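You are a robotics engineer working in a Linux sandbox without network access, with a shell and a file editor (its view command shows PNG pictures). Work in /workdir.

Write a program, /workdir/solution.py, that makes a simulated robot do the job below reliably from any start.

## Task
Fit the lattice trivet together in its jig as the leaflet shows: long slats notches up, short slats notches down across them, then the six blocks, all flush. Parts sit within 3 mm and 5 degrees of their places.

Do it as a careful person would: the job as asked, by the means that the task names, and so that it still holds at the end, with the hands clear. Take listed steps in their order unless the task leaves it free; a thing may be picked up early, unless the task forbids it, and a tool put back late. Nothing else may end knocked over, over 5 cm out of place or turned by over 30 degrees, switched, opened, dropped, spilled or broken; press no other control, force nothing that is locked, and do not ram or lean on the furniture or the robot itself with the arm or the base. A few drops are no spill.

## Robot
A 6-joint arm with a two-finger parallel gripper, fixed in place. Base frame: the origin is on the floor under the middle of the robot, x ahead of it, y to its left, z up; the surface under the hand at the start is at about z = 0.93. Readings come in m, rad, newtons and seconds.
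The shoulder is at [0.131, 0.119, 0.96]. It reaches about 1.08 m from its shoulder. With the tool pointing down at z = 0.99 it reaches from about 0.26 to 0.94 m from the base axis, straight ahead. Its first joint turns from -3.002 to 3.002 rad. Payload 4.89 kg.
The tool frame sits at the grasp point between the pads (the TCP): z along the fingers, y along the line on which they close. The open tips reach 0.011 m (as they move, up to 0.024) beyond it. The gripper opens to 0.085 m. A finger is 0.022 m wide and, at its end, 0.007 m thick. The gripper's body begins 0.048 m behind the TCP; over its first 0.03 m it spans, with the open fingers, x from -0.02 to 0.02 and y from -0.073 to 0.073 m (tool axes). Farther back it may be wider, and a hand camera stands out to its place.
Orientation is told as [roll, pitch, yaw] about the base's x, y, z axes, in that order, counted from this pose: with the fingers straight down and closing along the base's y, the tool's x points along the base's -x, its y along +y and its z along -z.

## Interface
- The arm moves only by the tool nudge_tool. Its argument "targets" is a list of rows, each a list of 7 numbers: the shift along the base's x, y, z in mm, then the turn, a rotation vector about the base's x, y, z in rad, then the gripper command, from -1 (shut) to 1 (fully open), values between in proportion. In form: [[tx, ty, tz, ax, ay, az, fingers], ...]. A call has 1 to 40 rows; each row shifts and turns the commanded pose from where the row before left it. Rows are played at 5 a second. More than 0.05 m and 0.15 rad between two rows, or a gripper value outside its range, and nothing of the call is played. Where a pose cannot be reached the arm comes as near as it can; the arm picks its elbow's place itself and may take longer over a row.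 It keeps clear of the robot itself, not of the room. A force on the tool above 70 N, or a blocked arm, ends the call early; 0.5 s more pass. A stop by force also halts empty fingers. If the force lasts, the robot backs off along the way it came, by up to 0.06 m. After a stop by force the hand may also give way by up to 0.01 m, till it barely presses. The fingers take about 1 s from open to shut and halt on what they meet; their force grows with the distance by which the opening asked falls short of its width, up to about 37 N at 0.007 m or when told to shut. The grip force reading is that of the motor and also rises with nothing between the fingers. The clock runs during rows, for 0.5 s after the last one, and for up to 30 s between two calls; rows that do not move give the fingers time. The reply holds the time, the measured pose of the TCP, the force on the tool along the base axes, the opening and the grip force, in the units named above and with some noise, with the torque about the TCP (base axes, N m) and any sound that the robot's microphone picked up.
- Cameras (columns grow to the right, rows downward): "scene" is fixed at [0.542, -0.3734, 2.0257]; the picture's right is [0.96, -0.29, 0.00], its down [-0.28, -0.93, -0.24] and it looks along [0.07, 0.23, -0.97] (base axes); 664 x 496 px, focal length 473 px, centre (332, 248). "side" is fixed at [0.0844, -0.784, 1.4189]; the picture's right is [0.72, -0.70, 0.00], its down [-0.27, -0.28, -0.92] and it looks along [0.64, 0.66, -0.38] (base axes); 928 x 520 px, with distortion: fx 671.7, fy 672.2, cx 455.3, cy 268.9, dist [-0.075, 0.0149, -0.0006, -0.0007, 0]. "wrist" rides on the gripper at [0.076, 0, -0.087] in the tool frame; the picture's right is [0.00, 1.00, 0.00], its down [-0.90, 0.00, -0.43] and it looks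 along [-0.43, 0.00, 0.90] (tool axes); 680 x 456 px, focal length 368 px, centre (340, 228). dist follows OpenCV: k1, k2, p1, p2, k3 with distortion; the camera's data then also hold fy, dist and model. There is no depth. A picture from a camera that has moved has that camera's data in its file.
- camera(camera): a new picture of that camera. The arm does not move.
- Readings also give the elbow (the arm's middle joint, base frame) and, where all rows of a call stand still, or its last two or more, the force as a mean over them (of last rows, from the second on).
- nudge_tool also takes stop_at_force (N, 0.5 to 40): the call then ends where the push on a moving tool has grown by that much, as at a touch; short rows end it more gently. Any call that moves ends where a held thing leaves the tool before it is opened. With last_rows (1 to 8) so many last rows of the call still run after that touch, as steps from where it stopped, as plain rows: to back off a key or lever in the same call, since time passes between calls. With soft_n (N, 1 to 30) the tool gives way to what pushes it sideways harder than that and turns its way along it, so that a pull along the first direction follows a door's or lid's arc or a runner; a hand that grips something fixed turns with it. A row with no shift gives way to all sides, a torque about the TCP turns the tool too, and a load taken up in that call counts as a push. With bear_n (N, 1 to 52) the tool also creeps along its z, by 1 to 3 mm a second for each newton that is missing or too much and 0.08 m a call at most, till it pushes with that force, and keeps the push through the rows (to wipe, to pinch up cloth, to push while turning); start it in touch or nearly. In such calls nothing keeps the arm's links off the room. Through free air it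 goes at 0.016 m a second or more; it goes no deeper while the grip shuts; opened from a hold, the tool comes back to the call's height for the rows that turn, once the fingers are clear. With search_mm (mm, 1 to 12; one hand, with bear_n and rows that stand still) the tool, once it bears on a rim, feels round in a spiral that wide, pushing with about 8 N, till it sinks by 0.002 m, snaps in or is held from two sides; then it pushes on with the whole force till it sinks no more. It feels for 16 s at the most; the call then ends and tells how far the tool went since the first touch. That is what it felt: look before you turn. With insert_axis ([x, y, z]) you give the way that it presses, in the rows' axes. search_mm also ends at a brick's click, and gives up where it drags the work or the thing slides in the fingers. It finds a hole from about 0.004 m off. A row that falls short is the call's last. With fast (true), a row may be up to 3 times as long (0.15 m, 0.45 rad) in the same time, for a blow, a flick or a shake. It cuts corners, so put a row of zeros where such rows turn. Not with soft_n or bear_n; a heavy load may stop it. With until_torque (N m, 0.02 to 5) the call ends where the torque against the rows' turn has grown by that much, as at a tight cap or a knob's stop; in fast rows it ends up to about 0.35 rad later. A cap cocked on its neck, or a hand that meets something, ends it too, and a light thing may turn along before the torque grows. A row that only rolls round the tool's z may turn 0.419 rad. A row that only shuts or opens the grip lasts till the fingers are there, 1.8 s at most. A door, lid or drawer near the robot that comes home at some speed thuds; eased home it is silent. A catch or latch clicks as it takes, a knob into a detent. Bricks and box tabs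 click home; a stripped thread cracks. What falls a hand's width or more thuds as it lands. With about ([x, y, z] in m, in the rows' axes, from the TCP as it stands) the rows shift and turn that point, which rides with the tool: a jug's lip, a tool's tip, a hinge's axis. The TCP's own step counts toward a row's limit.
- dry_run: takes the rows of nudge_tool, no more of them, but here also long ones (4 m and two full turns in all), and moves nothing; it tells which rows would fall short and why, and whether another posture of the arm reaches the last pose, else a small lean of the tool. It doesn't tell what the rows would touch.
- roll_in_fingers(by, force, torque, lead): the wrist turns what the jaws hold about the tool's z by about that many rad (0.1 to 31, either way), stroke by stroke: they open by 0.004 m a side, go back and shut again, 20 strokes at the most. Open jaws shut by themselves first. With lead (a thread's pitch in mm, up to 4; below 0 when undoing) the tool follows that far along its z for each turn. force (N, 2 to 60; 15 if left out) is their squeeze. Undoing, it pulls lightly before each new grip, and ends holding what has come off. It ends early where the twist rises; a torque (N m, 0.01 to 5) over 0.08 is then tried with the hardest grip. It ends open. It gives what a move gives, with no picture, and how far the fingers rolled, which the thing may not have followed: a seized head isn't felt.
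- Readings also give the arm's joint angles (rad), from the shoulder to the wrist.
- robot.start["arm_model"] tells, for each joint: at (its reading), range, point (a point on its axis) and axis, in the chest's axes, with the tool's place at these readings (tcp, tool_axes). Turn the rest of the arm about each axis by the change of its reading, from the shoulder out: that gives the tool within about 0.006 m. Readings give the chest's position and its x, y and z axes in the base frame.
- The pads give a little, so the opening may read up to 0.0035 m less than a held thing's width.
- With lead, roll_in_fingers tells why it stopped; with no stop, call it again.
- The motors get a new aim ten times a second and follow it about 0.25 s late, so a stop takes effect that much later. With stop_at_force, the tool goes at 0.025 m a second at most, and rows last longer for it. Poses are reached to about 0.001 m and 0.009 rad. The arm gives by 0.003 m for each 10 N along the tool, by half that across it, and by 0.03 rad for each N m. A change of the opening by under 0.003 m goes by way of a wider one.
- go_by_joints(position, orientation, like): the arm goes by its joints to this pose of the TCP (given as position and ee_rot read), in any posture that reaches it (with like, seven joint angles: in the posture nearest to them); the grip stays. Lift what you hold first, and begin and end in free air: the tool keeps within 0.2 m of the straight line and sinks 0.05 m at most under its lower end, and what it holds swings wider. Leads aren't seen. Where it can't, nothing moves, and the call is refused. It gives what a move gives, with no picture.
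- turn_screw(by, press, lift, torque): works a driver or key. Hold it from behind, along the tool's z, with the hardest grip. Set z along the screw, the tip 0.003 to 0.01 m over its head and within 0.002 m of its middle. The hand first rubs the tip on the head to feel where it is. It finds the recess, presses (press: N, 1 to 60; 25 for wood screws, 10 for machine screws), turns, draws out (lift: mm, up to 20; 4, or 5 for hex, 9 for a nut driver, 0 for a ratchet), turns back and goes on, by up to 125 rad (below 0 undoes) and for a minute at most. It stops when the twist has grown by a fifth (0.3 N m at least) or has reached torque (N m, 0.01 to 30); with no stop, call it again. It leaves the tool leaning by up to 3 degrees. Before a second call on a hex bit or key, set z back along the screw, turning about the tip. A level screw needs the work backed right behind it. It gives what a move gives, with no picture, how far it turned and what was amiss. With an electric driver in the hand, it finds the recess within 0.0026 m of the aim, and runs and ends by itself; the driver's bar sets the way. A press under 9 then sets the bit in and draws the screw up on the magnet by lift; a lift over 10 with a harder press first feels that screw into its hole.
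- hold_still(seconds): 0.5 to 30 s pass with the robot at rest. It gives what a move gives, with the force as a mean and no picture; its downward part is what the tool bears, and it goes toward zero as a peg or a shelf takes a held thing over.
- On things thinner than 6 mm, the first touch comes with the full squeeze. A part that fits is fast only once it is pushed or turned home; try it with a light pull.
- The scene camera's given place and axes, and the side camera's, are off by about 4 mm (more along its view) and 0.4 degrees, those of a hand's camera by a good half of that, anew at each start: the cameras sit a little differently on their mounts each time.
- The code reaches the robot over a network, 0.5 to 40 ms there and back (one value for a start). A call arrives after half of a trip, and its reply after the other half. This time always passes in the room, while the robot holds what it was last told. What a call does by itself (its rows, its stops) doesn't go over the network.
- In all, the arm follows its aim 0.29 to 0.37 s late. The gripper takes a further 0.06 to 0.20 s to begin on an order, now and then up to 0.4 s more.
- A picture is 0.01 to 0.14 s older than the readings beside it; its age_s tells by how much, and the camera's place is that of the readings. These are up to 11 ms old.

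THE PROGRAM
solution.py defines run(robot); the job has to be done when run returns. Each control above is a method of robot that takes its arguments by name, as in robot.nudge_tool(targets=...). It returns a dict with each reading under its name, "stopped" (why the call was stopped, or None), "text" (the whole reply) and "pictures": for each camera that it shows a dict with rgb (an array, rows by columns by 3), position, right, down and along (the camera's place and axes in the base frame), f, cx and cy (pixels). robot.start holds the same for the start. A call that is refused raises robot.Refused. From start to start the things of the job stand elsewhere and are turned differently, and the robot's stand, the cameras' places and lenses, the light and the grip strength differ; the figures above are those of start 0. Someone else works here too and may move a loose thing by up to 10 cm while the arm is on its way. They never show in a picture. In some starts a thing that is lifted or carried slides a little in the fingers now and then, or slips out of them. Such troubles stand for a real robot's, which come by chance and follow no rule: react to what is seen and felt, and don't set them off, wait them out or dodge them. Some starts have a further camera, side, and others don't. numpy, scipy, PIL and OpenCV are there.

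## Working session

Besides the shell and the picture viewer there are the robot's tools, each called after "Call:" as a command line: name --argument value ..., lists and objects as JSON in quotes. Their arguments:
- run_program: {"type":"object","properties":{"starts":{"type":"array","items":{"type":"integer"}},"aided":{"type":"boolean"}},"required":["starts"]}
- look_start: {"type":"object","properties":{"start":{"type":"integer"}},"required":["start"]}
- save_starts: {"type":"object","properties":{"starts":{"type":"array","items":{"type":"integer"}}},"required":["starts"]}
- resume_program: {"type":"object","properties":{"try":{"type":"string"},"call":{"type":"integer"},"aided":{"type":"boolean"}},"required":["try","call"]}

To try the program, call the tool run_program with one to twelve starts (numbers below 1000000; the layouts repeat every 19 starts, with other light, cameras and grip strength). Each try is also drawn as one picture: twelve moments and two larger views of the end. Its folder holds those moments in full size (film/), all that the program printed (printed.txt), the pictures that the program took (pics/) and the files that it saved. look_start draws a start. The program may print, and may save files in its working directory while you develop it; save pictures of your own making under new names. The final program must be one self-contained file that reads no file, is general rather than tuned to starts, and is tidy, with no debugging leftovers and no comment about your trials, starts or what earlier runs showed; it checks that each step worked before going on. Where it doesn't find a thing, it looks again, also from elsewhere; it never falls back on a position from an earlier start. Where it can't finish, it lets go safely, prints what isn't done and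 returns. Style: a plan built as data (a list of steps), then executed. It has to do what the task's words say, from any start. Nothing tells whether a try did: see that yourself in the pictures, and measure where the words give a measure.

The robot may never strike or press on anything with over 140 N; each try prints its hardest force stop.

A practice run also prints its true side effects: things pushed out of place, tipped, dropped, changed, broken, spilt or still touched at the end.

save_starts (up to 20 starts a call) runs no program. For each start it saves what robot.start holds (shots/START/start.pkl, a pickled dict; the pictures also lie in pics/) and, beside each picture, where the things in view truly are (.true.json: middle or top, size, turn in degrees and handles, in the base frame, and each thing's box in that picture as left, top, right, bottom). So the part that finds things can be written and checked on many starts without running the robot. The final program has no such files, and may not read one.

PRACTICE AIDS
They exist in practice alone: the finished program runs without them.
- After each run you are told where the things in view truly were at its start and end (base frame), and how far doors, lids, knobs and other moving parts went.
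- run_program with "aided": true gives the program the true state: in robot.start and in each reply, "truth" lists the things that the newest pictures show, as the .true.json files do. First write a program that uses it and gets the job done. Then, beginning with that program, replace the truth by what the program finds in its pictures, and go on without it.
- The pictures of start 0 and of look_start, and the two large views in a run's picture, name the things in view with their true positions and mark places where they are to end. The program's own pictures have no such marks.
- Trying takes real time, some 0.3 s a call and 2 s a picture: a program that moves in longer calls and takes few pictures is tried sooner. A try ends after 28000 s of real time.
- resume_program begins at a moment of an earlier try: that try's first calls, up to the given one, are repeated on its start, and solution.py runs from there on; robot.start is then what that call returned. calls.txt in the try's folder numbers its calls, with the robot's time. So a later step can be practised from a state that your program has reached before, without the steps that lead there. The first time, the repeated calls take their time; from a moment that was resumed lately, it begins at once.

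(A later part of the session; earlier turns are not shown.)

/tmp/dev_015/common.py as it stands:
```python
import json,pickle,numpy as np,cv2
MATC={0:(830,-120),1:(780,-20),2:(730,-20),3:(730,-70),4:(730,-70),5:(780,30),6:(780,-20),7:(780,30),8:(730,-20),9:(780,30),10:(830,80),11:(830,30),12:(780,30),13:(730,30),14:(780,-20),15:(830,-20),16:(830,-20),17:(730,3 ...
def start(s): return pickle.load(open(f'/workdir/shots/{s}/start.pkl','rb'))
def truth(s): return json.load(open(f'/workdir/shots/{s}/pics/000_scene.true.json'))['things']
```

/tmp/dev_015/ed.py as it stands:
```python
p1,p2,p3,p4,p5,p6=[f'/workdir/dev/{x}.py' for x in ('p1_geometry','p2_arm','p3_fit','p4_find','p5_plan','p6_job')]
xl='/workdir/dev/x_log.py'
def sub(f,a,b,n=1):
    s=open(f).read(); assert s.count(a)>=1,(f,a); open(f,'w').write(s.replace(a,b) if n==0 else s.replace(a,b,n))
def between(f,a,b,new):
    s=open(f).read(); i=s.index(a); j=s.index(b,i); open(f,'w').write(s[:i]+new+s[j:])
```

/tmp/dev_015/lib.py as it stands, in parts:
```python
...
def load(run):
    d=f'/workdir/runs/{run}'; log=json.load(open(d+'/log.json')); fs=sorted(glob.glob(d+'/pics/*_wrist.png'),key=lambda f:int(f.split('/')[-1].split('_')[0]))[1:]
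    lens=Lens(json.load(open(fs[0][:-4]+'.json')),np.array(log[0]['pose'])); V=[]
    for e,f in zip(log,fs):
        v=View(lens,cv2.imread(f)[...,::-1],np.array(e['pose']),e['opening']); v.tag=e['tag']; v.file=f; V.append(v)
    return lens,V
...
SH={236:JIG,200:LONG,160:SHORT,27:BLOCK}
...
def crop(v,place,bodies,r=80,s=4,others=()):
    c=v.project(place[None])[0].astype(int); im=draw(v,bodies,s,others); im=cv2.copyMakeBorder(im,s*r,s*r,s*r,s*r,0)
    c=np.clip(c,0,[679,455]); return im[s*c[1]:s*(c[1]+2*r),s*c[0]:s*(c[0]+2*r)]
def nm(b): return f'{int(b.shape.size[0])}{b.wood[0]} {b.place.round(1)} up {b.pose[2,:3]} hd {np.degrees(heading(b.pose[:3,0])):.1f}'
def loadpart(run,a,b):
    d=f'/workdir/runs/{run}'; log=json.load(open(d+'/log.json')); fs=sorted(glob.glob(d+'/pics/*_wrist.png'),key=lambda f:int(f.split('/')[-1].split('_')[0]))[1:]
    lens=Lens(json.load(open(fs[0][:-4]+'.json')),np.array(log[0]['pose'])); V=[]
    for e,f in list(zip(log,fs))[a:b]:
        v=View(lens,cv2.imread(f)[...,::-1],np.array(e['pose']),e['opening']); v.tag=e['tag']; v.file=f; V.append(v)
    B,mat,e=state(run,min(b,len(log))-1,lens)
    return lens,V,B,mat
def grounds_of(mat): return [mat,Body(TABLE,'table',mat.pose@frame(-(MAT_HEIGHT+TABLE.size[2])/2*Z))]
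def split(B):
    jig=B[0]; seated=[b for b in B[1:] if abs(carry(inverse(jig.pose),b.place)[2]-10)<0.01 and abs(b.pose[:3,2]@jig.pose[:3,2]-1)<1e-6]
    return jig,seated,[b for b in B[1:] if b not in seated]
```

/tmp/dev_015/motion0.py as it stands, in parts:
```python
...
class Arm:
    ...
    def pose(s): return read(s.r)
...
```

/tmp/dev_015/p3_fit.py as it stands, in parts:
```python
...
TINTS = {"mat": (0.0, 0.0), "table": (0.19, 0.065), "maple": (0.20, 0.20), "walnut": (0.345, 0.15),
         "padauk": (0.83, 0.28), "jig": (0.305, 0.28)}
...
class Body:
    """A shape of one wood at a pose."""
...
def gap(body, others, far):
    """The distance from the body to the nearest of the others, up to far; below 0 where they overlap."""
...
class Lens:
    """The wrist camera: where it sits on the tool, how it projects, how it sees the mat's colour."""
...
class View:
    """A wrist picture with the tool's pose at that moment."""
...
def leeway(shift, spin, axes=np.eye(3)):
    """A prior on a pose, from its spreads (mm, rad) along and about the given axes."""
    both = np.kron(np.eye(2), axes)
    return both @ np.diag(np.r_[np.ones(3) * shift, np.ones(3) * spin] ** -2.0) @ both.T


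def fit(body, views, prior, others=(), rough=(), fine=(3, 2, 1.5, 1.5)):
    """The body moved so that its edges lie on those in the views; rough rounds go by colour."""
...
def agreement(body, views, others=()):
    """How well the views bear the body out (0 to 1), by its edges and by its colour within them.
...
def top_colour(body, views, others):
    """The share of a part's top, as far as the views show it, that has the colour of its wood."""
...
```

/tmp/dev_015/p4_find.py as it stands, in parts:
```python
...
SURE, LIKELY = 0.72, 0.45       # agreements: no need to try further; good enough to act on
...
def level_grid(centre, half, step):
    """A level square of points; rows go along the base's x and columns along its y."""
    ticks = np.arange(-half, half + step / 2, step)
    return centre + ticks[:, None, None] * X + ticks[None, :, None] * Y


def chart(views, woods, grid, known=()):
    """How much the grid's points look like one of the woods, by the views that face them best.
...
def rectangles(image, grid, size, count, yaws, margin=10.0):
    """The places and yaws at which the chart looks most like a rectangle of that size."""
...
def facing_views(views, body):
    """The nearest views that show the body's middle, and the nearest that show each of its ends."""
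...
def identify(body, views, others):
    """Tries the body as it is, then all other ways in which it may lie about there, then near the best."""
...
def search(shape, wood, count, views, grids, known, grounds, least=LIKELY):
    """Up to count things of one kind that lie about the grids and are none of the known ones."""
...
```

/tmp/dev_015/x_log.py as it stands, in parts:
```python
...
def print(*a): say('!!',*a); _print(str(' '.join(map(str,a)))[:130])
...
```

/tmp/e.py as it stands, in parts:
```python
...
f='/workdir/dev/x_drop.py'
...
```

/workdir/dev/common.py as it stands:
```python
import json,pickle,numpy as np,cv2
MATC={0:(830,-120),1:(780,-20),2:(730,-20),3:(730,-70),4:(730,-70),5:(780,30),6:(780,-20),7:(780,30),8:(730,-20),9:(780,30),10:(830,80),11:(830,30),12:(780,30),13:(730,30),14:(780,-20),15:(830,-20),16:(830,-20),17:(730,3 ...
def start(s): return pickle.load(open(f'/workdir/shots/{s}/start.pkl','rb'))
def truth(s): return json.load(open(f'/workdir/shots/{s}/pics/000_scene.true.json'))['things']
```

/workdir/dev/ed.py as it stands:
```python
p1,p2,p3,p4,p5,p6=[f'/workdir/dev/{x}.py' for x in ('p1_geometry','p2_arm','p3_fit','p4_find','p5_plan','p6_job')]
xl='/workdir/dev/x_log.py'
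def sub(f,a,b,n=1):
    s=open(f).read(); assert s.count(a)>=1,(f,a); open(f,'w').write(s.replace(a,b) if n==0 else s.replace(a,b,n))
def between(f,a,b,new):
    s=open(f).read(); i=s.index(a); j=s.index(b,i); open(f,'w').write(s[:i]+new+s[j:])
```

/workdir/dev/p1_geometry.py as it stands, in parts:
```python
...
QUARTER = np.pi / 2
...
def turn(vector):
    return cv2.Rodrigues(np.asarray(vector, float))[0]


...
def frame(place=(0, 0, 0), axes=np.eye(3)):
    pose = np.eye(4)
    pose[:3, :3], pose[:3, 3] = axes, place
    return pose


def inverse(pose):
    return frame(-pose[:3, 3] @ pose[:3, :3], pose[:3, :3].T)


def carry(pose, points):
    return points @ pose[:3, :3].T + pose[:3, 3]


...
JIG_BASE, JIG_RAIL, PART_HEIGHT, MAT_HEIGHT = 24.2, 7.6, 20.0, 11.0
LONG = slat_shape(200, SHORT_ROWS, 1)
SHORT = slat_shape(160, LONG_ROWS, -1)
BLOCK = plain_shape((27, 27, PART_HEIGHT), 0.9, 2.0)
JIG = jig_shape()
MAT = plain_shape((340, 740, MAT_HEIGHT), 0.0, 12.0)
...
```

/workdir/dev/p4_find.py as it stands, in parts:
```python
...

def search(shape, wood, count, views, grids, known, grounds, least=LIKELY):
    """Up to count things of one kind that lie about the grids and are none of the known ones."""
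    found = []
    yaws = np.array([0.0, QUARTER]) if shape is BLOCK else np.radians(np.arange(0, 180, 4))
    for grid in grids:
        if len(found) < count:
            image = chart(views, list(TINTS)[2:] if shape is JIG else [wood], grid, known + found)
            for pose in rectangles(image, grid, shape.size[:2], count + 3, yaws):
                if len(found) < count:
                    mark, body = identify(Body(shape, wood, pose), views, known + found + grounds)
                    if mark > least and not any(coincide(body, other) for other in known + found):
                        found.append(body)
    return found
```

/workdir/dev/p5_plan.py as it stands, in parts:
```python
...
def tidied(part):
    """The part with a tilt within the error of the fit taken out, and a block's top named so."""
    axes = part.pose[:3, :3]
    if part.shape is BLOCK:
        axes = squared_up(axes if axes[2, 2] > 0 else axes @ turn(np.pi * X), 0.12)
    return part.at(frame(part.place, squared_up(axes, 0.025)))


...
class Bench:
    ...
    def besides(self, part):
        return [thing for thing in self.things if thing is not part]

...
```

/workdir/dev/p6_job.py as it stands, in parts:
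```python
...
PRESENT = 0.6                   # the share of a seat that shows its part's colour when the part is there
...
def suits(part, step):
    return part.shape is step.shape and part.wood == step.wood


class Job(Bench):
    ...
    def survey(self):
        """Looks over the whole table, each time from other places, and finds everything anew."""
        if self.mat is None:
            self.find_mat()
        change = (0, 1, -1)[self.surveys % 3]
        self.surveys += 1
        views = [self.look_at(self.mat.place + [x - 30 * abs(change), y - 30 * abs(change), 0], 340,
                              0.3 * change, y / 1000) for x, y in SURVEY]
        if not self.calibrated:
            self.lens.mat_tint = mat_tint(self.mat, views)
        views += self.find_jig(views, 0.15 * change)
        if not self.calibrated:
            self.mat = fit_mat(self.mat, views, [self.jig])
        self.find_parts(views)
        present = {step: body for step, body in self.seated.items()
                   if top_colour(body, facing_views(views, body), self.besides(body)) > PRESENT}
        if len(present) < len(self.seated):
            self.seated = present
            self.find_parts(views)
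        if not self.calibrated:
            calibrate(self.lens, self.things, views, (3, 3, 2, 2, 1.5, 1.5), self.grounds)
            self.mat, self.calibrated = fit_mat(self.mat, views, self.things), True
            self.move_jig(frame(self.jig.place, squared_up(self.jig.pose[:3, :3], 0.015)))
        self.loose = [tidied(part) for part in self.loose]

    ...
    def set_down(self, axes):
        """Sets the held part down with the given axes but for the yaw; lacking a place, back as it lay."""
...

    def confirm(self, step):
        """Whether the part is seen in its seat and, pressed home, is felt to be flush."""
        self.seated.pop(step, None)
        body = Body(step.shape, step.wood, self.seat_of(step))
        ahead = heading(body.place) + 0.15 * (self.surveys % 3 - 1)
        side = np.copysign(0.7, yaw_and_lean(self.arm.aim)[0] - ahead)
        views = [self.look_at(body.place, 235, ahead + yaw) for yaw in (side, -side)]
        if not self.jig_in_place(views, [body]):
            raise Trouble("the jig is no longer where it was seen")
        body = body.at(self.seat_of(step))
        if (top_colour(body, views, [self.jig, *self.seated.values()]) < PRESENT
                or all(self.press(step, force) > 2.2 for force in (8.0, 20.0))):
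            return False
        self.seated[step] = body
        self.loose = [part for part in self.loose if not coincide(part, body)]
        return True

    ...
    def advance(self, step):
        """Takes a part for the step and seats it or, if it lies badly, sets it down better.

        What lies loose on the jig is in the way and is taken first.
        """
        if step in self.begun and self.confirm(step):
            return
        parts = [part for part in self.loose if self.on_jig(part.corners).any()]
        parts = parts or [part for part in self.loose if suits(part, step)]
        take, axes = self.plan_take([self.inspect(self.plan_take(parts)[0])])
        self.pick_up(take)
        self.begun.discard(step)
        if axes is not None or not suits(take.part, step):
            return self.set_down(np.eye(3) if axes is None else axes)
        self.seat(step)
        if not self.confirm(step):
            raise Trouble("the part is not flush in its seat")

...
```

```bash
cd /workdir && cat > dev/t_c.py <<'E'
import sys; sys.path.insert(0,'dev')
from lib import *
import re
def views_at(run,idx,log,fs):
    lens=Lens(json.load(open(fs[0][:-4]+'.json')),np.array(log[0]['pose'])); V=[]
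    for i in idx:
        e=log[i]; V.append(View(lens,cv2.imread(fs[i])[...,::-1],np.array(e['pose']),e['opening']))
    lens.mount=np.array(e['mount']); lens.mat_tint=np.array(e['tint'])
    return V,[Body(SH[a],w,np.array(p)) for a,w,p in e['things']],Body(MAT,'mat',np.array(e['mat']))
for run in sys.argv[1:]:
    d=f'/workdir/runs/{run}'; log=json.load(open(d+'/log.json')); fs=sorted(glob.glob(d+'/pics/*_wrist.png'),key=lambda f:int(f.split('/')[-1].split('_')[0]))[1:]
    marks=[(int(m[5]),m[1],m[2],int(m[3]),int(m[4])) for m in (re.match(r'== (\w+) (\w+)[\w ]* at \((-?\d+), (-?\d+)\) t \d+ pic (\d+)',l) for l in open(d+'/dev.txt')) if m]
    i=0
    while i<len(log)-1:
        if 'confirm' in log[i]['tag'] and 'confirm' in log[i+1]['tag']:
            _,wood,kind,x,y=[m for m in marks if m[0]<=i][-1]
            shape={'long':LONG,'short':SHORT,'block':BLOCK}[kind]
            V,B,mat=views_at(run,(i,i+1),log,fs); jig,seated,loose=split(B)
            body=Body(shape,wood,jig.pose@frame([x,y,10],turn(QUARTER*(shape is SHORT)*Z))); others=[jig]+seated
            c=top_colour(body,V,others)
            if c>PRESENT:
                seen=fit(body,V,leeway([0.25,0.25,3],0.02),others,fine=(5,4,3,2,1.5))
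                a0=agreement(body,V,others); a1=agreement(seen,V,others)
                m,b=identify(body,V,others+grounds_of(mat))
                print(run,i,wood,kind,x,y,log[i-1]['tag'][:8],'col %.2f seat %.2f fit %.2f off %.1f | best %.2f'%(c,a0,a1,abs(seen.corners-body.corners).max(),m),'d',(b.place-body.place).round(1),'up',b.pose[2,:3],flush=True)
            i+=1
        i+=1
E
(python3 dev/t_c.py 014_start{19,23,27,31,36,41,43} 016_start{9,11} > /tmp/c1.txt &  python3 dev/t_c.py 016_start{13,14,18,2} 015_start{0,3,4,8} > /tmp/c2.txt; wait); cat /tmp/c1.txt /tmp/c2.txt | wc -l; cat /tmp/c1.txt /tmp/c2.txt | sort -k13,13n | head -40
```

```text
263
015_start0 145 walnut short -80 0 look_at< col 0.80 seat 0.08 fit 0.08 off 5.9 | best 0.78 d [ 4.3 -7.6 13.3] up [-0.01  0.81  0.59]
016_start9 43 walnut long 0 60 look_at< col 0.95 seat 0.08 fit 0.08 off 1.5 | best 0.71 d [-2.4  2.4  3.8] up [-0.    1.    0.01]
015_start4 364 walnut block 20 0 look_at< col 0.97 seat 0.09 fit 0.09 off 0.1 | best 0.72 d [ 0.5 -2.  17. ] up [0.45 0.46 0.77]
015_start0 470 walnut block 20 0 look_at< col 0.97 seat 0.12 fit 0.12 off 0.2 | best 0.78 d [ 0.7  1.3 14.7] up [0.72 0.64 0.26]
016_start13 172 walnut short 80 0 look_at< col 0.70 seat 0.10 fit 0.12 off 2.8 | best 0.75 d [-0.9 -9.5 20. ] up [-0.    0.02  1.  ]
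015_start0 428 walnut block 20 0 look_at< col 0.98 seat 0.13 fit 0.13 off 0.4 | best 0.77 d [ 0.5  1.7 14.7] up [0.73 0.63 0.28]
015_start0 492 walnut block 20 0 look_at< col 0.97 seat 0.12 fit 0.13 off 1.0 | best 0.78 d [ 0.6  1.5 14.7] up [0.73 0.63 0.26]
015_start0 448 walnut block 20 0 look_at< col 0.98 seat 0.13 fit 0.14 off 0.6 | best 0.77 d [ 0.4  1.6 14.9] up [0.73 0.63 0.27]
015_start0 408 walnut block 20 0 look_at< col 0.99 seat 0.14 fit 0.15 off 0.7 | best 0.75 d [ 0.3  1.7 15. ] up [0.72 0.64 0.26]
015_start0 512 walnut block 20 0 look_at< col 0.97 seat 0.15 fit 0.15 off 0.6 | best 0.75 d [ 0.3  1.4 15. ] up [0.74 0.62 0.26]
015_start0 388 walnut block 20 0 look_at< col 0.97 seat 0.16 fit 0.16 off 0.6 | best 0.74 d [-0.6  2.4 15.4] up [0.65 0.7  0.3 ]
016_start11 165 walnut block -20 0 look_at< col 0.96 seat 0.13 fit 0.16 off 1.2 | best 0.87 d [-0.7 -2.8 16.9] up [0.5  0.54 0.68]
015_start3 411 walnut block 20 0 look_at< col 1.00 seat 0.21 fit 0.21 off 0.6 | best 0.80 d [ 0.8 -0.1 12.1] up [-0.02  0.75  0.66]
016_start9 197 walnut short -80 0 seat<_ds col 1.00 seat 0.21 fit 0.28 off 7.6 | best 0.63 d [ 1.7 -0.1  3.8] up [0.06 0.   1.  ]
016_start14 241 maple short 0 0 seat<_ds col 0.99 seat 0.32 fit 0.31 off 0.8 | best 0.59 d [0.7 2.  0.5] up [ 0.01 -0.17  0.99]
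014_start19 31 maple long 0 -20 seat<adv col 0.99 seat 0.24 fit 0.33 off 5.8 | best 0.66 d [1.1 0.9 3.9] up [ 0.04 -0.    1.  ]
016_start13 321 padauk block 60 40 look_at< col 1.00 seat 0.13 fit 0.34 off 6.8 | best 0.75 d [-0.9  0.5 10.5] up [0.05 0.67 0.74]
014_start23 82 maple short 0 0 seat<adv col 0.99 seat 0.26 fit 0.35 off 1.1 | best 0.62 d [-1.1 -0.7  0.8] up [0.   0.13 0.99]
014_start19 128 walnut block 20 0 look_at< col 0.99 seat 0.34 fit 0.37 off 0.7 | best 0.79 d [-1.2  0.1  2.2] up [ 0.09 -0.05  0.99]
014_start31 85 maple short 0 0 seat<adv col 0.97 seat 0.39 fit 0.37 off 0.8 | best 0.70 d [ 0.4 -1.  -0.2] up [-0.    0.11  0.99]
014_start43 42 walnut short -80 0 seat<adv col 1.00 seat 0.33 fit 0.37 off 3.5 | best 0.71 d [ 2.6 -0.5 -0.2] up [ 0.01 -0.18  0.98]
015_start3 419 walnut block 20 0 seat<_ds col 1.00 seat 0.34 fit 0.38 off 0.5 | best 0.81 d [-1.   0.6  3.9] up [-0.02 -0.05  1.  ]
015_start8 280 maple short 0 0 seat<_ds col 0.98 seat 0.32 fit 0.38 off 0.6 | best 0.61 d [-0.4  0.9 -0.3] up [-0.02 -0.13  0.99]
014_start27 51 maple short -40 0 seat<adv col 0.99 seat 0.35 fit 0.39 off 0.7 | best 0.59 d [ 0.7 -1.3  0.5] up [0.   0.14 0.99]
016_start18 144 walnut short 80 0 seat<_ds col 0.98 seat 0.28 fit 0.39 off 0.8 | best 0.59 d [ 0.8 -1.9  0. ] up [0.   0.12 0.99]
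015_start3 210 walnut short 80 0 seat<_ds col 1.00 seat 0.34 fit 0.40 off 2.1 | best 0.69 d [ 2.9 -0.4 -0.8] up [-0.    0.2   0.98]
014_start19 84 maple short 0 0 seat<adv col 0.99 seat 0.19 fit 0.41 off 3.7 | best 0.77 d [-1.2 -0.7 -0. ] up [-0.   -0.01  1.  ]
015_start8 242 maple short -40 0 seat<_ds col 0.98 seat 0.35 fit 0.41 off 0.8 | best 0.67 d [0.7 1.  0.4] up [ 0.   -0.08  1.  ]
014_start31 80 maple short 40 0 seat<adv col 0.98 seat 0.37 fit 0.42 off 1.0 | best 0.67 d [-0.7 -1.  -0.5] up [-0.01  0.09  1.  ]
014_start36 48 walnut short 80 0 seat<adv col 0.99 seat 0.25 fit 0.42 off 0.9 | best 0.54 d [ 1.1 -0.8 -0.5] up [0.01 0.   1.  ]
015_start8 247 maple short 40 0 seat<_ds col 0.95 seat 0.44 fit 0.42 off 0.5 | best 0.66 d [ 0.  -1.6  0.8] up [0.01 0.16 0.99]
016_start11 123 maple short 0 0 seat<_ds col 0.96 seat 0.37 fit 0.42 off 0.5 | best 0.65 d [-0.9  0.9 -0.2] up [-0.   -0.12  0.99]
014_start36 58 maple short 40 0 seat<adv col 0.97 seat 0.33 fit 0.43 off 0.6 | best 0.66 d [-0.6  1.8 -0.3] up [-0.   -0.15  0.99]
015_start3 276 maple short 0 0 seat<_ds col 0.99 seat 0.28 fit 0.43 off 3.8 | best 0.77 d [ 0.9  0.4 -0. ] up [0.01 0.   1.  ]
016_start14 156 maple short -40 0 seat<_ds col 0.99 seat 0.31 fit 0.43 off 1.1 | best 0.57 d [-0.5  1.1  0.8] up [ 0.   -0.16  0.99]
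016_start18 182 maple short 40 0 seat<_ds col 0.99 seat 0.35 fit 0.43 off 0.5 | best 0.70 d [-0.4 -0.4  0. ] up [0.   0.09 1.  ]
015_start4 191 maple short -40 0 seat<_ds col 0.99 seat 0.22 fit 0.44 off 0.8 | best 0.71 d [-0.6  2.   0.1] up [-0.   -0.12  0.99]
016_start18 255 maple short 0 0 seat<_ds col 0.99 seat 0.46 fit 0.44 off 0.3 | best 0.68 d [-0.3 -1.1 -0.1] up [-0.    0.11  0.99]
016_start11 113 maple short -40 0 seat<_ds col 0.99 seat 0.41 fit 0.46 off 0.8 | best 0.59 d [ 0.8 -2.2 -0.8] up [-0.01  0.18  0.98]
016_start14 205 maple short 40 0 seat<_ds col 0.97 seat 0.30 fit 0.46 off 1.1 | best 0.59 d [-0.3 -2.   0.4] up [0.01 0.13 0.99]
```

```bash
cd /workdir && python3 - <<'E'
import re,numpy as np
rows=[]
for l in open('/tmp/c1.txt').readlines()+open('/tmp/c2.txt').readlines():
    m=re.search(r'seat ([\d.]+) fit ([\d.]+) off ([\d.]+) \| best ([\d.]+) d \[(.*)\] up \[(.*)\]',l)
    d=np.array(m[5].split(),float); up=np.array(m[6].split(),float)
    odd=np.linalg.norm(d)>5 or (abs(up[2]) if 'block' in l else up[2])<0.95
    r=float(m[4])/float(m[1])
    if odd or r>2.3: print('ODD' if odd else '   ',round(r,1),l.strip())
E
```

```text
    2.8 014_start19 31 maple long 0 -20 seat<adv col 0.99 seat 0.24 fit 0.33 off 5.8 | best 0.66 d [1.1 0.9 3.9] up [ 0.04 -0.    1.  ]
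    4.1 014_start19 84 maple short 0 0 seat<adv col 0.99 seat 0.19 fit 0.41 off 3.7 | best 0.77 d [-1.2 -0.7 -0. ] up [-0.   -0.01  1.  ]
    2.3 014_start19 128 walnut block 20 0 look_at< col 0.99 seat 0.34 fit 0.37 off 0.7 | best 0.79 d [-1.2  0.1  2.2] up [ 0.09 -0.05  0.99]
    2.4 014_start23 82 maple short 0 0 seat<adv col 0.99 seat 0.26 fit 0.35 off 1.1 | best 0.62 d [-1.1 -0.7  0.8] up [0.   0.13 0.99]
ODD 2.1 014_start27 76 padauk block 60 -40 seat<adv col 1.00 seat 0.40 fit 0.78 off 4.1 | best 0.83 d [ 0.4 -0.4  5.1] up [-0.11  0.01  0.99]
ODD 2.9 014_start27 81 padauk block 60 40 seat<adv col 1.00 seat 0.30 fit 0.73 off 3.9 | best 0.87 d [ 0.3 -0.3  5.2] up [-0.12  0.01  0.99]
    3.2 014_start27 97 walnut block 20 0 look_at< col 1.00 seat 0.24 fit 0.62 off 3.1 | best 0.77 d [ 0.6 -0.3  2.7] up [-0.07  0.11  0.99]
    2.4 014_start36 83 padauk block 60 40 seat<adv col 1.00 seat 0.36 fit 0.73 off 3.0 | best 0.85 d [ 0.5 -0.5  4.2] up [-0.13  0.04  0.99]
ODD 8.9 016_start9 43 walnut long 0 60 look_at< col 0.95 seat 0.08 fit 0.08 off 1.5 | best 0.71 d [-2.4  2.4  3.8] up [-0.    1.    0.01]
    3.0 016_start9 197 walnut short -80 0 seat<_ds col 1.00 seat 0.21 fit 0.28 off 7.6 | best 0.63 d [ 1.7 -0.1  3.8] up [0.06 0.   1.  ]
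ODD 1.9 016_start9 286 walnut short -80 0 seat<_ds col 1.00 seat 0.32 fit 0.51 off 8.9 | best 0.62 d [-0.6  1.6  4.8] up [ 0.06 -0.13  0.99]
ODD 6.7 016_start11 165 walnut block -20 0 look_at< col 0.96 seat 0.13 fit 0.16 off 1.2 | best 0.87 d [-0.7 -2.8 16.9] up [0.5  0.54 0.68]
ODD 1.3 016_start13 79 walnut long 0 60 seat<_ds col 0.98 seat 0.45 fit 0.52 off 1.3 | best 0.58 d [-0.1  0.1  1.1] up [ 0.01  0.   -1.  ]
ODD 7.5 016_start13 172 walnut short 80 0 look_at< col 0.70 seat 0.10 fit 0.12 off 2.8 | best 0.75 d [-0.9 -9.5 20. ] up [-0.    0.02  1.  ]
ODD 5.8 016_start13 321 padauk block 60 40 look_at< col 1.00 seat 0.13 fit 0.34 off 6.8 | best 0.75 d [-0.9  0.5 10.5] up [0.05 0.67 0.74]
    2.5 016_start2 201 maple short 40 0 seat<_ds col 0.99 seat 0.33 fit 0.71 off 2.0 | best 0.81 d [-1.   0.   0.3] up [ 0.   -0.01  1.  ]
ODD 1.5 016_start2 274 padauk block -60 40 seat<_ds col 1.00 seat 0.48 fit 0.58 off 1.2 | best 0.71 d [-0.2 -0.7  7.1] up [ 0.09  0.99 -0.13]
ODD 9.8 015_start0 145 walnut short -80 0 look_at< col 0.80 seat 0.08 fit 0.08 off 5.9 | best 0.78 d [ 4.3 -7.6 13.3] up [-0.01  0.81  0.59]
    2.4 015_start0 207 walnut short 80 0 seat<_ds col 1.00 seat 0.31 fit 0.52 off 2.3 | best 0.74 d [-0.1  0.5 -0.2] up [ 0.   -0.1   0.99]
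ODD 4.6 015_start0 388 walnut block 20 0 look_at< col 0.97 seat 0.16 fit 0.16 off 0.6 | best 0.74 d [-0.6  2.4 15.4] up [0.65 0.7  0.3 ]
ODD 5.4 015_start0 408 walnut block 20 0 look_at< col 0.99 seat 0.14 fit 0.15 off 0.7 | best 0.75 d [ 0.3  1.7 15. ] up [0.72 0.64 0.26]
ODD 5.9 015_start0 428 walnut block 20 0 look_at< col 0.98 seat 0.13 fit 0.13 off 0.4 | best 0.77 d [ 0.5  1.7 14.7] up [0.73 0.63 0.28]
ODD 5.9 015_start0 448 walnut block 20 0 look_at< col 0.98 seat 0.13 fit 0.14 off 0.6 | best 0.77 d [ 0.4  1.6 14.9] up [0.73 0.63 0.27]
ODD 6.5 015_start0 470 walnut block 20 0 look_at< col 0.97 seat 0.12 fit 0.12 off 0.2 | best 0.78 d [ 0.7  1.3 14.7] up [0.72 0.64 0.26]
ODD 6.5 015_start0 492 walnut block 20 0 look_at< col 0.97 seat 0.12 fit 0.13 off 1.0 | best 0.78 d [ 0.6  1.5 14.7] up [0.73 0.63 0.26]
ODD 5.0 015_start0 512 walnut block 20 0 look_at< col 0.97 seat 0.15 fit 0.15 off 0.6 | best 0.75 d [ 0.3  1.4 15. ] up [0.74 0.62 0.26]
ODD 1.1 015_start3 65 walnut long 0 -60 seat<_ds col 1.00 seat 0.47 fit 0.49 off 1.4 | best 0.51 d [0.2 0.1 1.5] up [ 0. -0. -1.]
ODD 1.0 015_start3 121 walnut long 0 60 seat<_ds col 1.00 seat 0.53 fit 0.53 off 1.1 | best 0.52 d [ 0.7 -0.2  0.9] up [ 0.01  0.   -1.  ]
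    2.8 015_start3 276 maple short 0 0 seat<_ds col 0.99 seat 0.28 fit 0.43 off 3.8 | best 0.77 d [ 0.9  0.4 -0. ] up [0.01 0.   1.  ]
ODD 1.6 015_start3 303 padauk block -60 -40 seat<_ds col 1.00 seat 0.47 fit 0.61 off 0.9 | best 0.75 d [0.6 1.  5. ] up [-0.14  0.15  0.98]
ODD 1.5 015_start3 362 padauk block 60 40 seat<_ds col 1.00 seat 0.49 fit 0.51 off 1.3 | best 0.75 d [-0.9 -0.4  5. ] up [-0.03  0.1   0.99]
ODD 3.8 015_start3 411 walnut block 20 0 look_at< col 1.00 seat 0.21 fit 0.21 off 0.6 | best 0.80 d [ 0.8 -0.1 12.1] up [-0.02  0.75  0.66]
    2.4 015_start3 419 walnut block 20 0 seat<_ds col 1.00 seat 0.34 fit 0.38 off 0.5 | best 0.81 d [-1.   0.6  3.9] up [-0.02 -0.05  1.  ]
ODD 1.7 015_start4 132 maple long 0 20 seat<_ds col 0.99 seat 0.38 fit 0.56 off 1.2 | best 0.65 d [ 1.9  0.8 -0.4] up [-0.    0.22 -0.98]
    3.2 015_start4 191 maple short -40 0 seat<_ds col 0.99 seat 0.22 fit 0.44 off 0.8 | best 0.71 d [-0.6  2.   0.1] up [-0.   -0.12  0.99]
ODD 8.0 015_start4 364 walnut block 20 0 look_at< col 0.97 seat 0.09 fit 0.09 off 0.1 | best 0.72 d [ 0.5 -2.  17. ] up [0.45 0.46 0.77]
    2.5 015_start8 181 walnut short -80 0 seat<_ds col 1.00 seat 0.23 fit 0.51 off 1.1 | best 0.58 d [-0.6  0.8 -0.2] up [0.   0.01 1.  ]
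    3.0 015_start8 307 padauk block -60 -40 seat<_ds col 1.00 seat 0.29 fit 0.83 off 3.5 | best 0.87 d [ 0.4 -0.2  4.2] up [-0.06 -0.1   0.99]
ODD 1.8 015_start8 339 padauk block 60 -40 seat<_ds col 1.00 seat 0.46 fit 0.52 off 2.0 | best 0.82 d [0.5 0.3 5.1] up [ 0.05 -0.1   0.99]
```

```bash
cd /workdir && cat > dev/t_d.py <<'E'
import sys; sys.path.insert(0,'dev')
from lib import *
lens,V,B,mat=loadpart('014_start23',82,84); jig,seated,loose=split(B)
body=Body(SHORT,'maple',jig.pose@frame([0,0,10],turn(QUARTER*Z)))
others=[jig]+seated
m,b=identify(body,V,others+grounds_of(mat)); print(m,nm(b))
cv2.imwrite('view/a.png',np.vstack([np.hstack([crop(v,body.place,[x],r=130,s=3,others=others) for v in V]) for x in (body,b)]))
E
python3 dev/t_d.py
```

```text
0.6240314450231575 160m [728.8 -70.7 975.8] up [0.   0.13 0.99] hd 179.8
```

View /workdir/view/a.png

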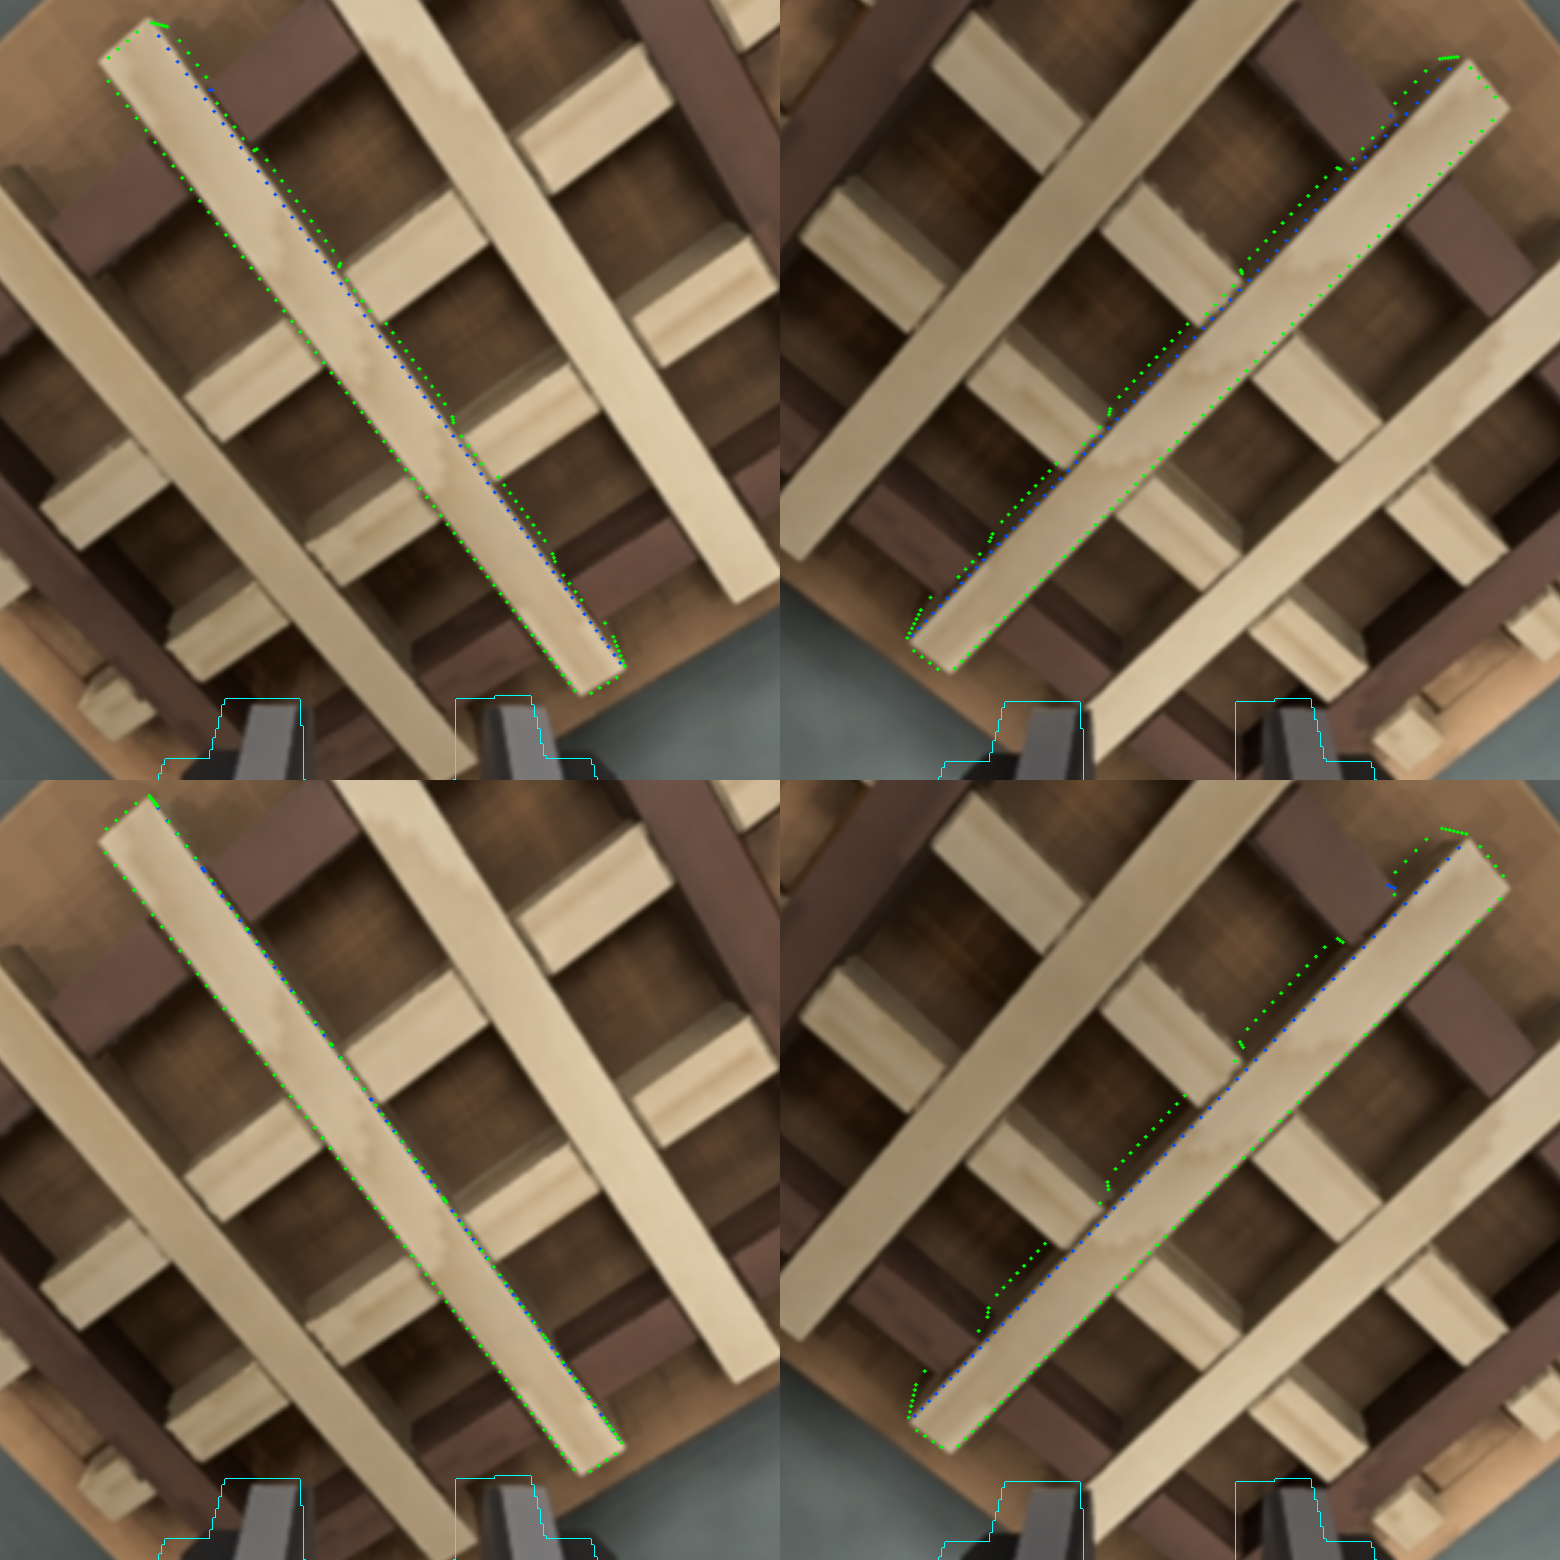

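```bash
cd /workdir && sed -n '/pic 3[0-9][0-9]/,$p' runs/016_start13/dev.txt | cut -c1-220 | head -40; cat > dev/t_v.py <<'E'
import sys; sys.path.insert(0,'dev')
from lib import *
rows=[]
for run,i,wood,place in (('016_start13',351,'walnut',[696,108,995]),('016_start13',376,'walnut',[696,108,995]),('016_start13',394,'walnut',[696,108,995])):
    lens,V,B,mat=loadpart(run,i-18,i); jig,seated,loose=split(B); known=[jig]+seated; place=np.array(place,float)
    row=[crop(V[k],place,[],r=50,s=3) for k in (-6,-4,-3,-1)]
    print(run,i,len(seated),carry(inverse(jig.pose),place))
    m,b=identify(Body(BLOCK,wood,frame(place)),V,known+grounds_of(mat)); print('direct',m,nm(b))
    for z,kn in ((30,known),(30,[])):
        grid=level_grid(jig.place+z*Z,150,3.0)
        image=chart(V,[wood],grid,kn)
        row.append(cv2.cvtColor(cv2.resize((image*255).astype(np.uint8),(300,300),interpolation=0),8))
        for pose in rectangles(image,grid,BLOCK.size[:2],5,np.array([0.0,QUARTER])):
            t=time.time(); m,b=identify(Body(BLOCK,wood,pose),V,known+grounds_of(mat))
            print('  ',z,len(kn),pose[:3,3].round(),round(m,2),nm(b),'gap',round(gap(b,known,4),1),round(time.time()-t,1))
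    rows.append(np.hstack(row))
cv2.imwrite('view/a.png',np.vstack(rows))
E
python3 dev/t_v.py
```

```text
== padauk block at (60, 40) t 2353 pic 301
 seen 27p [ 489.6 -139.1  938.6] up [ 0. -0.  1.] moved [ 0.3 -0.3 -0.7]
 take [ 490 -139  962] yaw -78 lean [0 0] w 27.0 45.0 grip [ 0.  0. 24.]
 DROP over [61. 41. 67.]
!! padauk block at (60, 40): dropped on purpose
survey 321 jig 236j [754.   29.  964.6] up [-0.  0.  1.] 162.8 loose 3 seated 12 mount [ 1.9  -1.45 -9.26 -0.2  -0.02  0.05] on jig ['27p [683.7   9.  986.9] up [ 0.58 -0.04  0.82]']
== padauk block at (60, 40) t 2436 pic 321
  touch 4.0 [ 685    9 1026] yaw -17 lean [0 0] [0.2, 0.9, 0.7] stopped in row 10: the force on the tool changed by as much 
  felt 17.8
  touch 4.0 [ 685    8 1026] yaw -17 lean [0 0] [0.0, -0.5, 1.0] stopped in row 9: the force on the tool changed by as much a
  felt 17.8
 seen 27p [683.9   9.1 985.3] up [ 0.63 -0.02  0.78] moved [ 0.3  0.1 -1.6]
 take [ 688    7 1013] yaw -17 lean [4 8] w 27.0 45.0 grip [14.  0. 24.]
  held 325 0.8 [-0.47 -0.02  0.01 -0.33] 27.4
  touch 2.5 [ 618 -173  974] yaw -30 lean [-15 -26] [-0.4, -0.1, -0.1] stopped in row 11: the force on the tool changed by as much 
 set down 27p [ 629.5 -180.1  950.2] up [0. 0. 1.] [ 600 -162 1011] yaw -30 lean [-15 -26]
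== padauk block at (60, 40) t 2507 pic 326
 seen 27p [ 628.3 -179.   949.5] up [-0.  0.  1.] moved [-1.2  1.1 -0.7]
 take [ 628 -179  973] yaw -31 lean [0 0] w 27.0 45.0 grip [ 0.  0. 24.]
  held 328 0.77 [-0.2   0.03 -0.62 -0.45] 26.8
  feel 4.0 ok [-0.42 -0.07 22.92 -0.1 ] -> [-0.3  -0.13 11.02  0.   -0.18 -0.1 ]
  felt -0.1
== walnut block at (-20, 0) t 2562 pic 331
 seen 27w [563.  250.3 950. ] up [0. 0. 1.] moved [-0.   0.1 -0.6]
 take [563 250 974] yaw 37 lean [0 0] w 27.0 45.0 grip [ 0.  0. 24.]
 DROP over [ 79. -59.  76.]
!! walnut block at (-20, 0): dropped on purpose
  colour 27p [708.5  85.  974.6] up [-0.  0.  1.] 0.86
survey 351 jig 236j [754.   29.  964.6] up [-0.  0.  1.] 162.8 loose 1 seated 13 mount [ 1.9  -1.45 -9.26 -0.2  -0.02  0.05] on jig []
== walnut block at (-20, 0) t 2644 pic 351
  colour 27w [773.1  23.1 974.6] up [-0.  0.  1.] 0.01
 seen 27w [521.4 -99.2 939.2] up [0. 0. 1.] moved [ 0.6 -0.1 -0.5]
 take [521 -99 963] yaw -72 lean [0 0] w 27.0 45.0 grip [ 0.  0. 24.]
  held 355 0.78 [-1.06 -0.    1.2  -0.49] 26.9
  feel 4.0 ok [-0.42  0.22 22.4   0.01] -> [-0.39  0.13  8.2  -0.23  0.03  0.01]
  felt 0.1
== walnut block at (20, 0) t 2747 pic 358
!! walnut block at (20, 0): the part was not found
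  colour 27p [708.5  85.  974.6] up [-0.  0.  1.] 0.86
survey 376 jig 236j [754.   29.  964.6] up [-0.  0.  1.] 162.8 loose 0 seated 14 mount [ 1.9  -1.45 -9.26 -0.2  -0.02  0.05] on jig []
016_start13 351 13 [ 78.72 -58.31  30.43]
direct 0.6411216865265913 27w [696.2 108.5 994.2] up [0.02 0.   1.  ] hd -3.4
   30 0 [694. 110. 995.] 0.65 27w [696.2 108.5 994.3] up [-0.02  0.    1.  ] hd 176.7 gap -0.6 8.0
   30 0 [802. -52. 995.] 0.3 27w [804.9 -53.5 978.5] up [0.65 0.39 0.65] hd -129.5 gap -9.5 7.0
   30 0 [841.  62. 995.] 0.39 27w [858.4  66.7 958.3] up [-0.03  0.92  0.4 ] hd 72.9 gap -12.0 8.1
   30 0 [658.   2. 995.] 0.33 27w [654.   -6.5 968. ] up [ 0.86  0.24 -0.45] hd 103.7 gap -12.1 7.9
   30 0 [823.   8. 995.] 0.45 27w [843.1   7.1 959.1] up [0.66 0.39 0.64] hd 122.9 gap -11.7 7.1
016_start13 376 14 [ 78.72 -58.31  30.43]
direct 0.7033567083259941 27w [696.1 108.3 994.3] up [-0.02 -0.    1.  ] hd -3.2
   30 0 [697. 110. 995.] 0.69 27w [696.1 108.3 994.2] up [0.   0.01 1.  ] hd 87.0 gap -0.6 6.8
   30 0 [769.  23. 995.] 0.79 27w [772.5  23.1 976.4] up [-0.   -0.01  1.  ] hd 162.6 gap -0.6 0.3
   30 0 [802. -52. 995.] 0.33 27w [810.8 -54.  972. ] up [0.33 0.08 0.94] hd 108.2 gap -9.0 7.0
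   30 0 [841.  62. 995.] 0.33 27w [850.8  66.2 970.6] up [-0.19  0.88  0.43] hd 67.8 gap -11.9 7.2
   30 0 [658.   2. 995.] 0.26 27w [660.5   3.1 997.8] up [-0.01  0.99 -0.14] hd 74.3 gap -1.4 7.2
016_start13 394 14 [ 78.72 -58.31  30.43]
direct 0.6805564848269925 27w [695.9 108.3 994.7] up [-0.01 -0.01  1.  ] hd -2.9
   30 15 [697. 113. 995.] 0.68 27w [695.9 108.3 994.8] up [0.01 0.01 1.  ] hd 177.1 gap -0.0 7.3
   30 0 [694. 110. 995.] 0.68 27w [695.9 108.3 994.8] up [0.01 0.01 1.  ] hd 177.1 gap -0.0 7.2
   30 0 [769.  23. 995.] 0.8 27w [772.5  23.1 976.4] up [ 0.01 -0.    1.  ] hd 72.6 gap -0.6 0.3
   30 0 [802. -52. 995.] 0.41 27w [817.3 -49.3 968.5] up [0.63 0.6  0.49] hd 100.0 gap -12.1 7.1
   30 0 [841.  59. 995.] 0.36 27w [845.6  64.  970.8] up [0.03 0.42 0.91] hd 127.7 gap -8.8 7.1
   30 0 [658.  -1. 995.] 0.3 27w [ 663.5    7.2 1005.2] up [-0.55  0.82 -0.17] hd 80.0 gap 0.4 7.1
```

View /workdir/view/a.png

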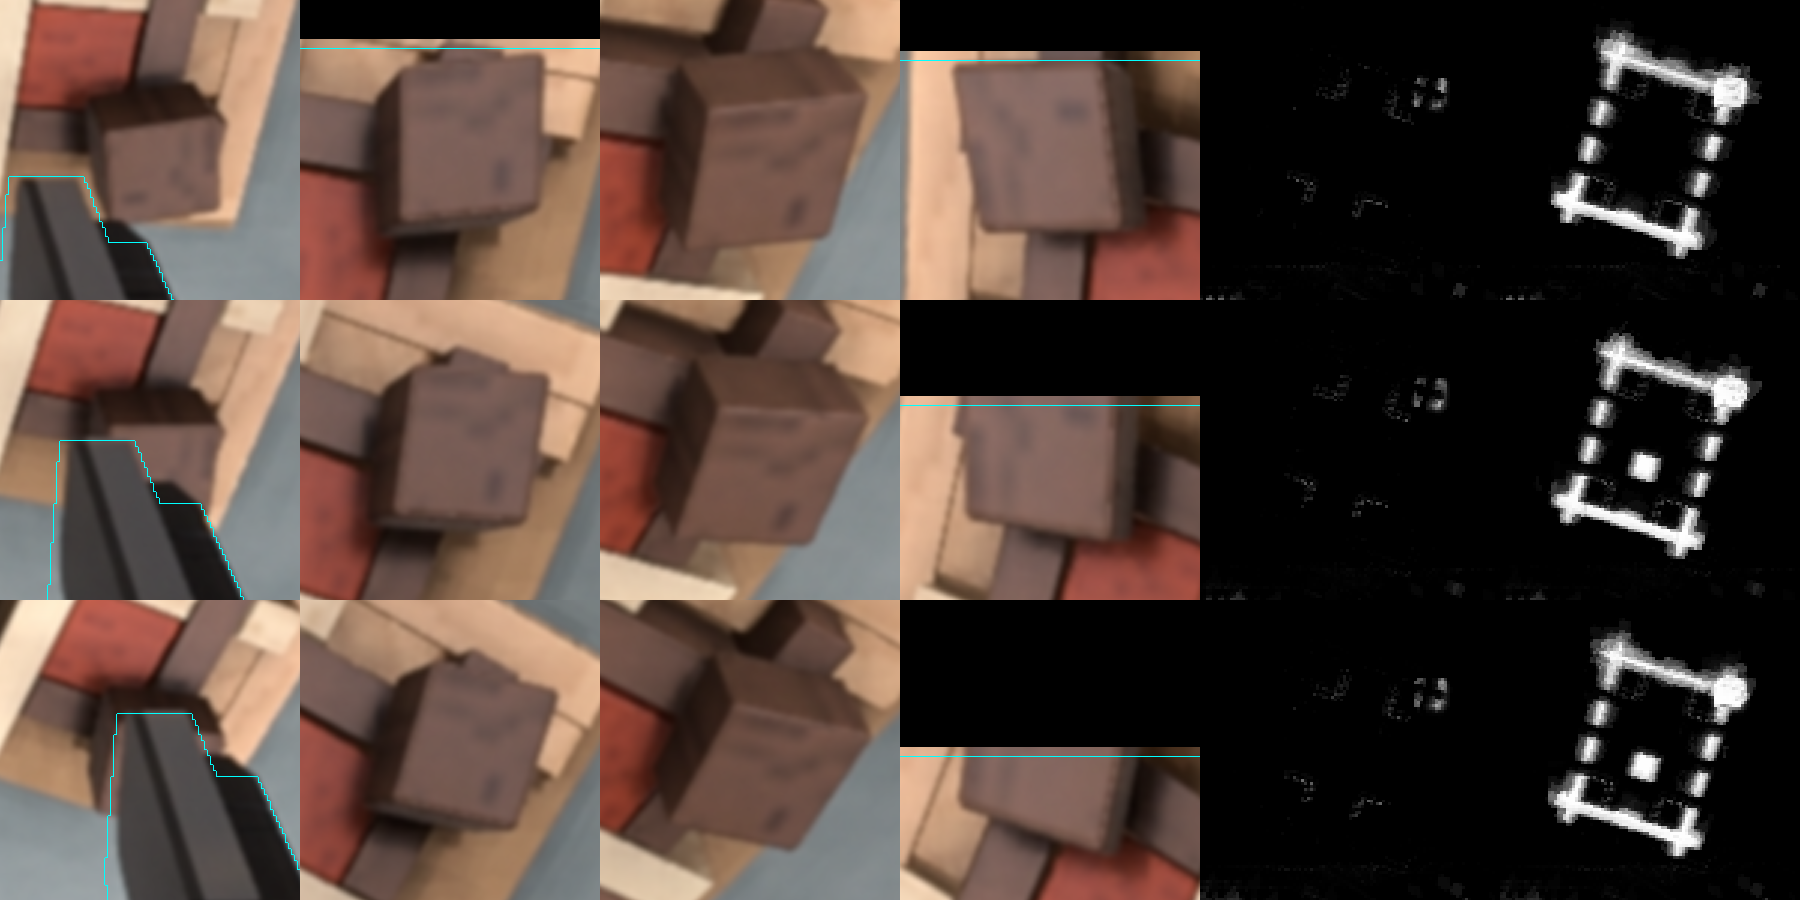

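```bash
cd /workdir && cat > /tmp/e.py <<'E'
import sys; sys.path.insert(0,'dev')
from ed import *
between(p4,'def search(','            for pose in rectangles(image, grid, shape','''def search(shape, wood, count, views, grids, known, grounds, least=LIKELY):
    """Up to count things of one kind that lie about the grids and are none of the known ones.

    The last grid is tried again with the known ones left in, for what lies on its own kind of wood.
    """
    found, woods = [], list(TINTS)[2:] if shape is JIG else [wood]
    yaws = np.array([0.0, QUARTER]) if shape is BLOCK else np.radians(np.arange(0, 180, 4))
    for grid, left_out in [(grid, known) for grid in grids] + [(grids[-1], [])]:
        if len(found) < count:
            image = chart(views, woods, grid, left_out + found)
''')
sub(p6,'''        present = {step: body for step, body in self.seated.items()
                   if top_colour(body, facing_views(views, body), self.besides(body)) > PRESENT}
''','''        present = {step: body for step, body in self.seated.items()
                   if self.in_seat(body, facing_views(views, body), self.besides(body))}
''')
sub(p6,'''    def confirm(self, step):
''','''    def in_seat(self, body, views, others):
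        """Whether the views show the part's wood in its seat, and not the part lying there otherwise."""
        if top_colour(body, views, others) < PRESENT:
            return False
        mark = agreement(body, views, others)
        if 2.5 * mark > 1:
            return True
        better, seen = identify(body, views, others + self.grounds)
        astray = tidied(seen).pose[2, 2] < 0.9 or np.linalg.norm(seen.place - body.place) > 8
        return not (astray and better > max(LIKELY, 2.5 * mark))

    def confirm(self, step):
''')
sub(p6,'''        if (top_colour(body, views, [self.jig, *self.seated.values()]) < PRESENT
''','''        if (not self.in_seat(body, views, [self.jig, *self.seated.values()])
''')
sub(p6,'''        self.begun.discard(step)
        if axes is not None or not suits(take.part, step):
            return self.set_down(np.eye(3) if axes is None else axes)
''','''        if axes is not None or not suits(take.part, step):
            return self.set_down(np.eye(3) if axes is None else axes)
''')
E
python3 /tmp/e.py && cat > dev/t_v.py <<'E'
import sys; sys.path.insert(0,'dev')
from lib import *
for run,i in (('016_start13',351),('016_start13',376),('016_start13',394)):
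    lens,V,B,mat=loadpart(run,i-18,i); jig,seated,loose=split(B); known=[jig]+seated
    grids=[level_grid(mat.place + [-100, -50, MAT_HEIGHT / 2 + 5], 640, 3.0)]+[level_grid(jig.place + z * Z, 260, 3.0) for z in (12, 30)]
    t=time.time(); print(run,i,[nm(b) for b in search(BLOCK,'walnut',15-len(seated),V,grids,known,grounds_of(mat))],round(time.time()-t))
E
python3 dev/t_v.py
```

```text
016_start13 351 ['27w [520.8 -99.  939.7] up [ 0.   -0.05  1.  ] hd 18.2', '27w [696.2 108.5 994.2] up [-0.02 -0.    1.  ] hd 176.7'] 105
016_start13 376 ['27w [696.1 108.3 994.2] up [0.   0.01 1.  ] hd 87.0'] 87
016_start13 394 ['27w [695.9 108.3 994.8] up [0.02 0.01 1.  ] hd 177.2'] 83
```

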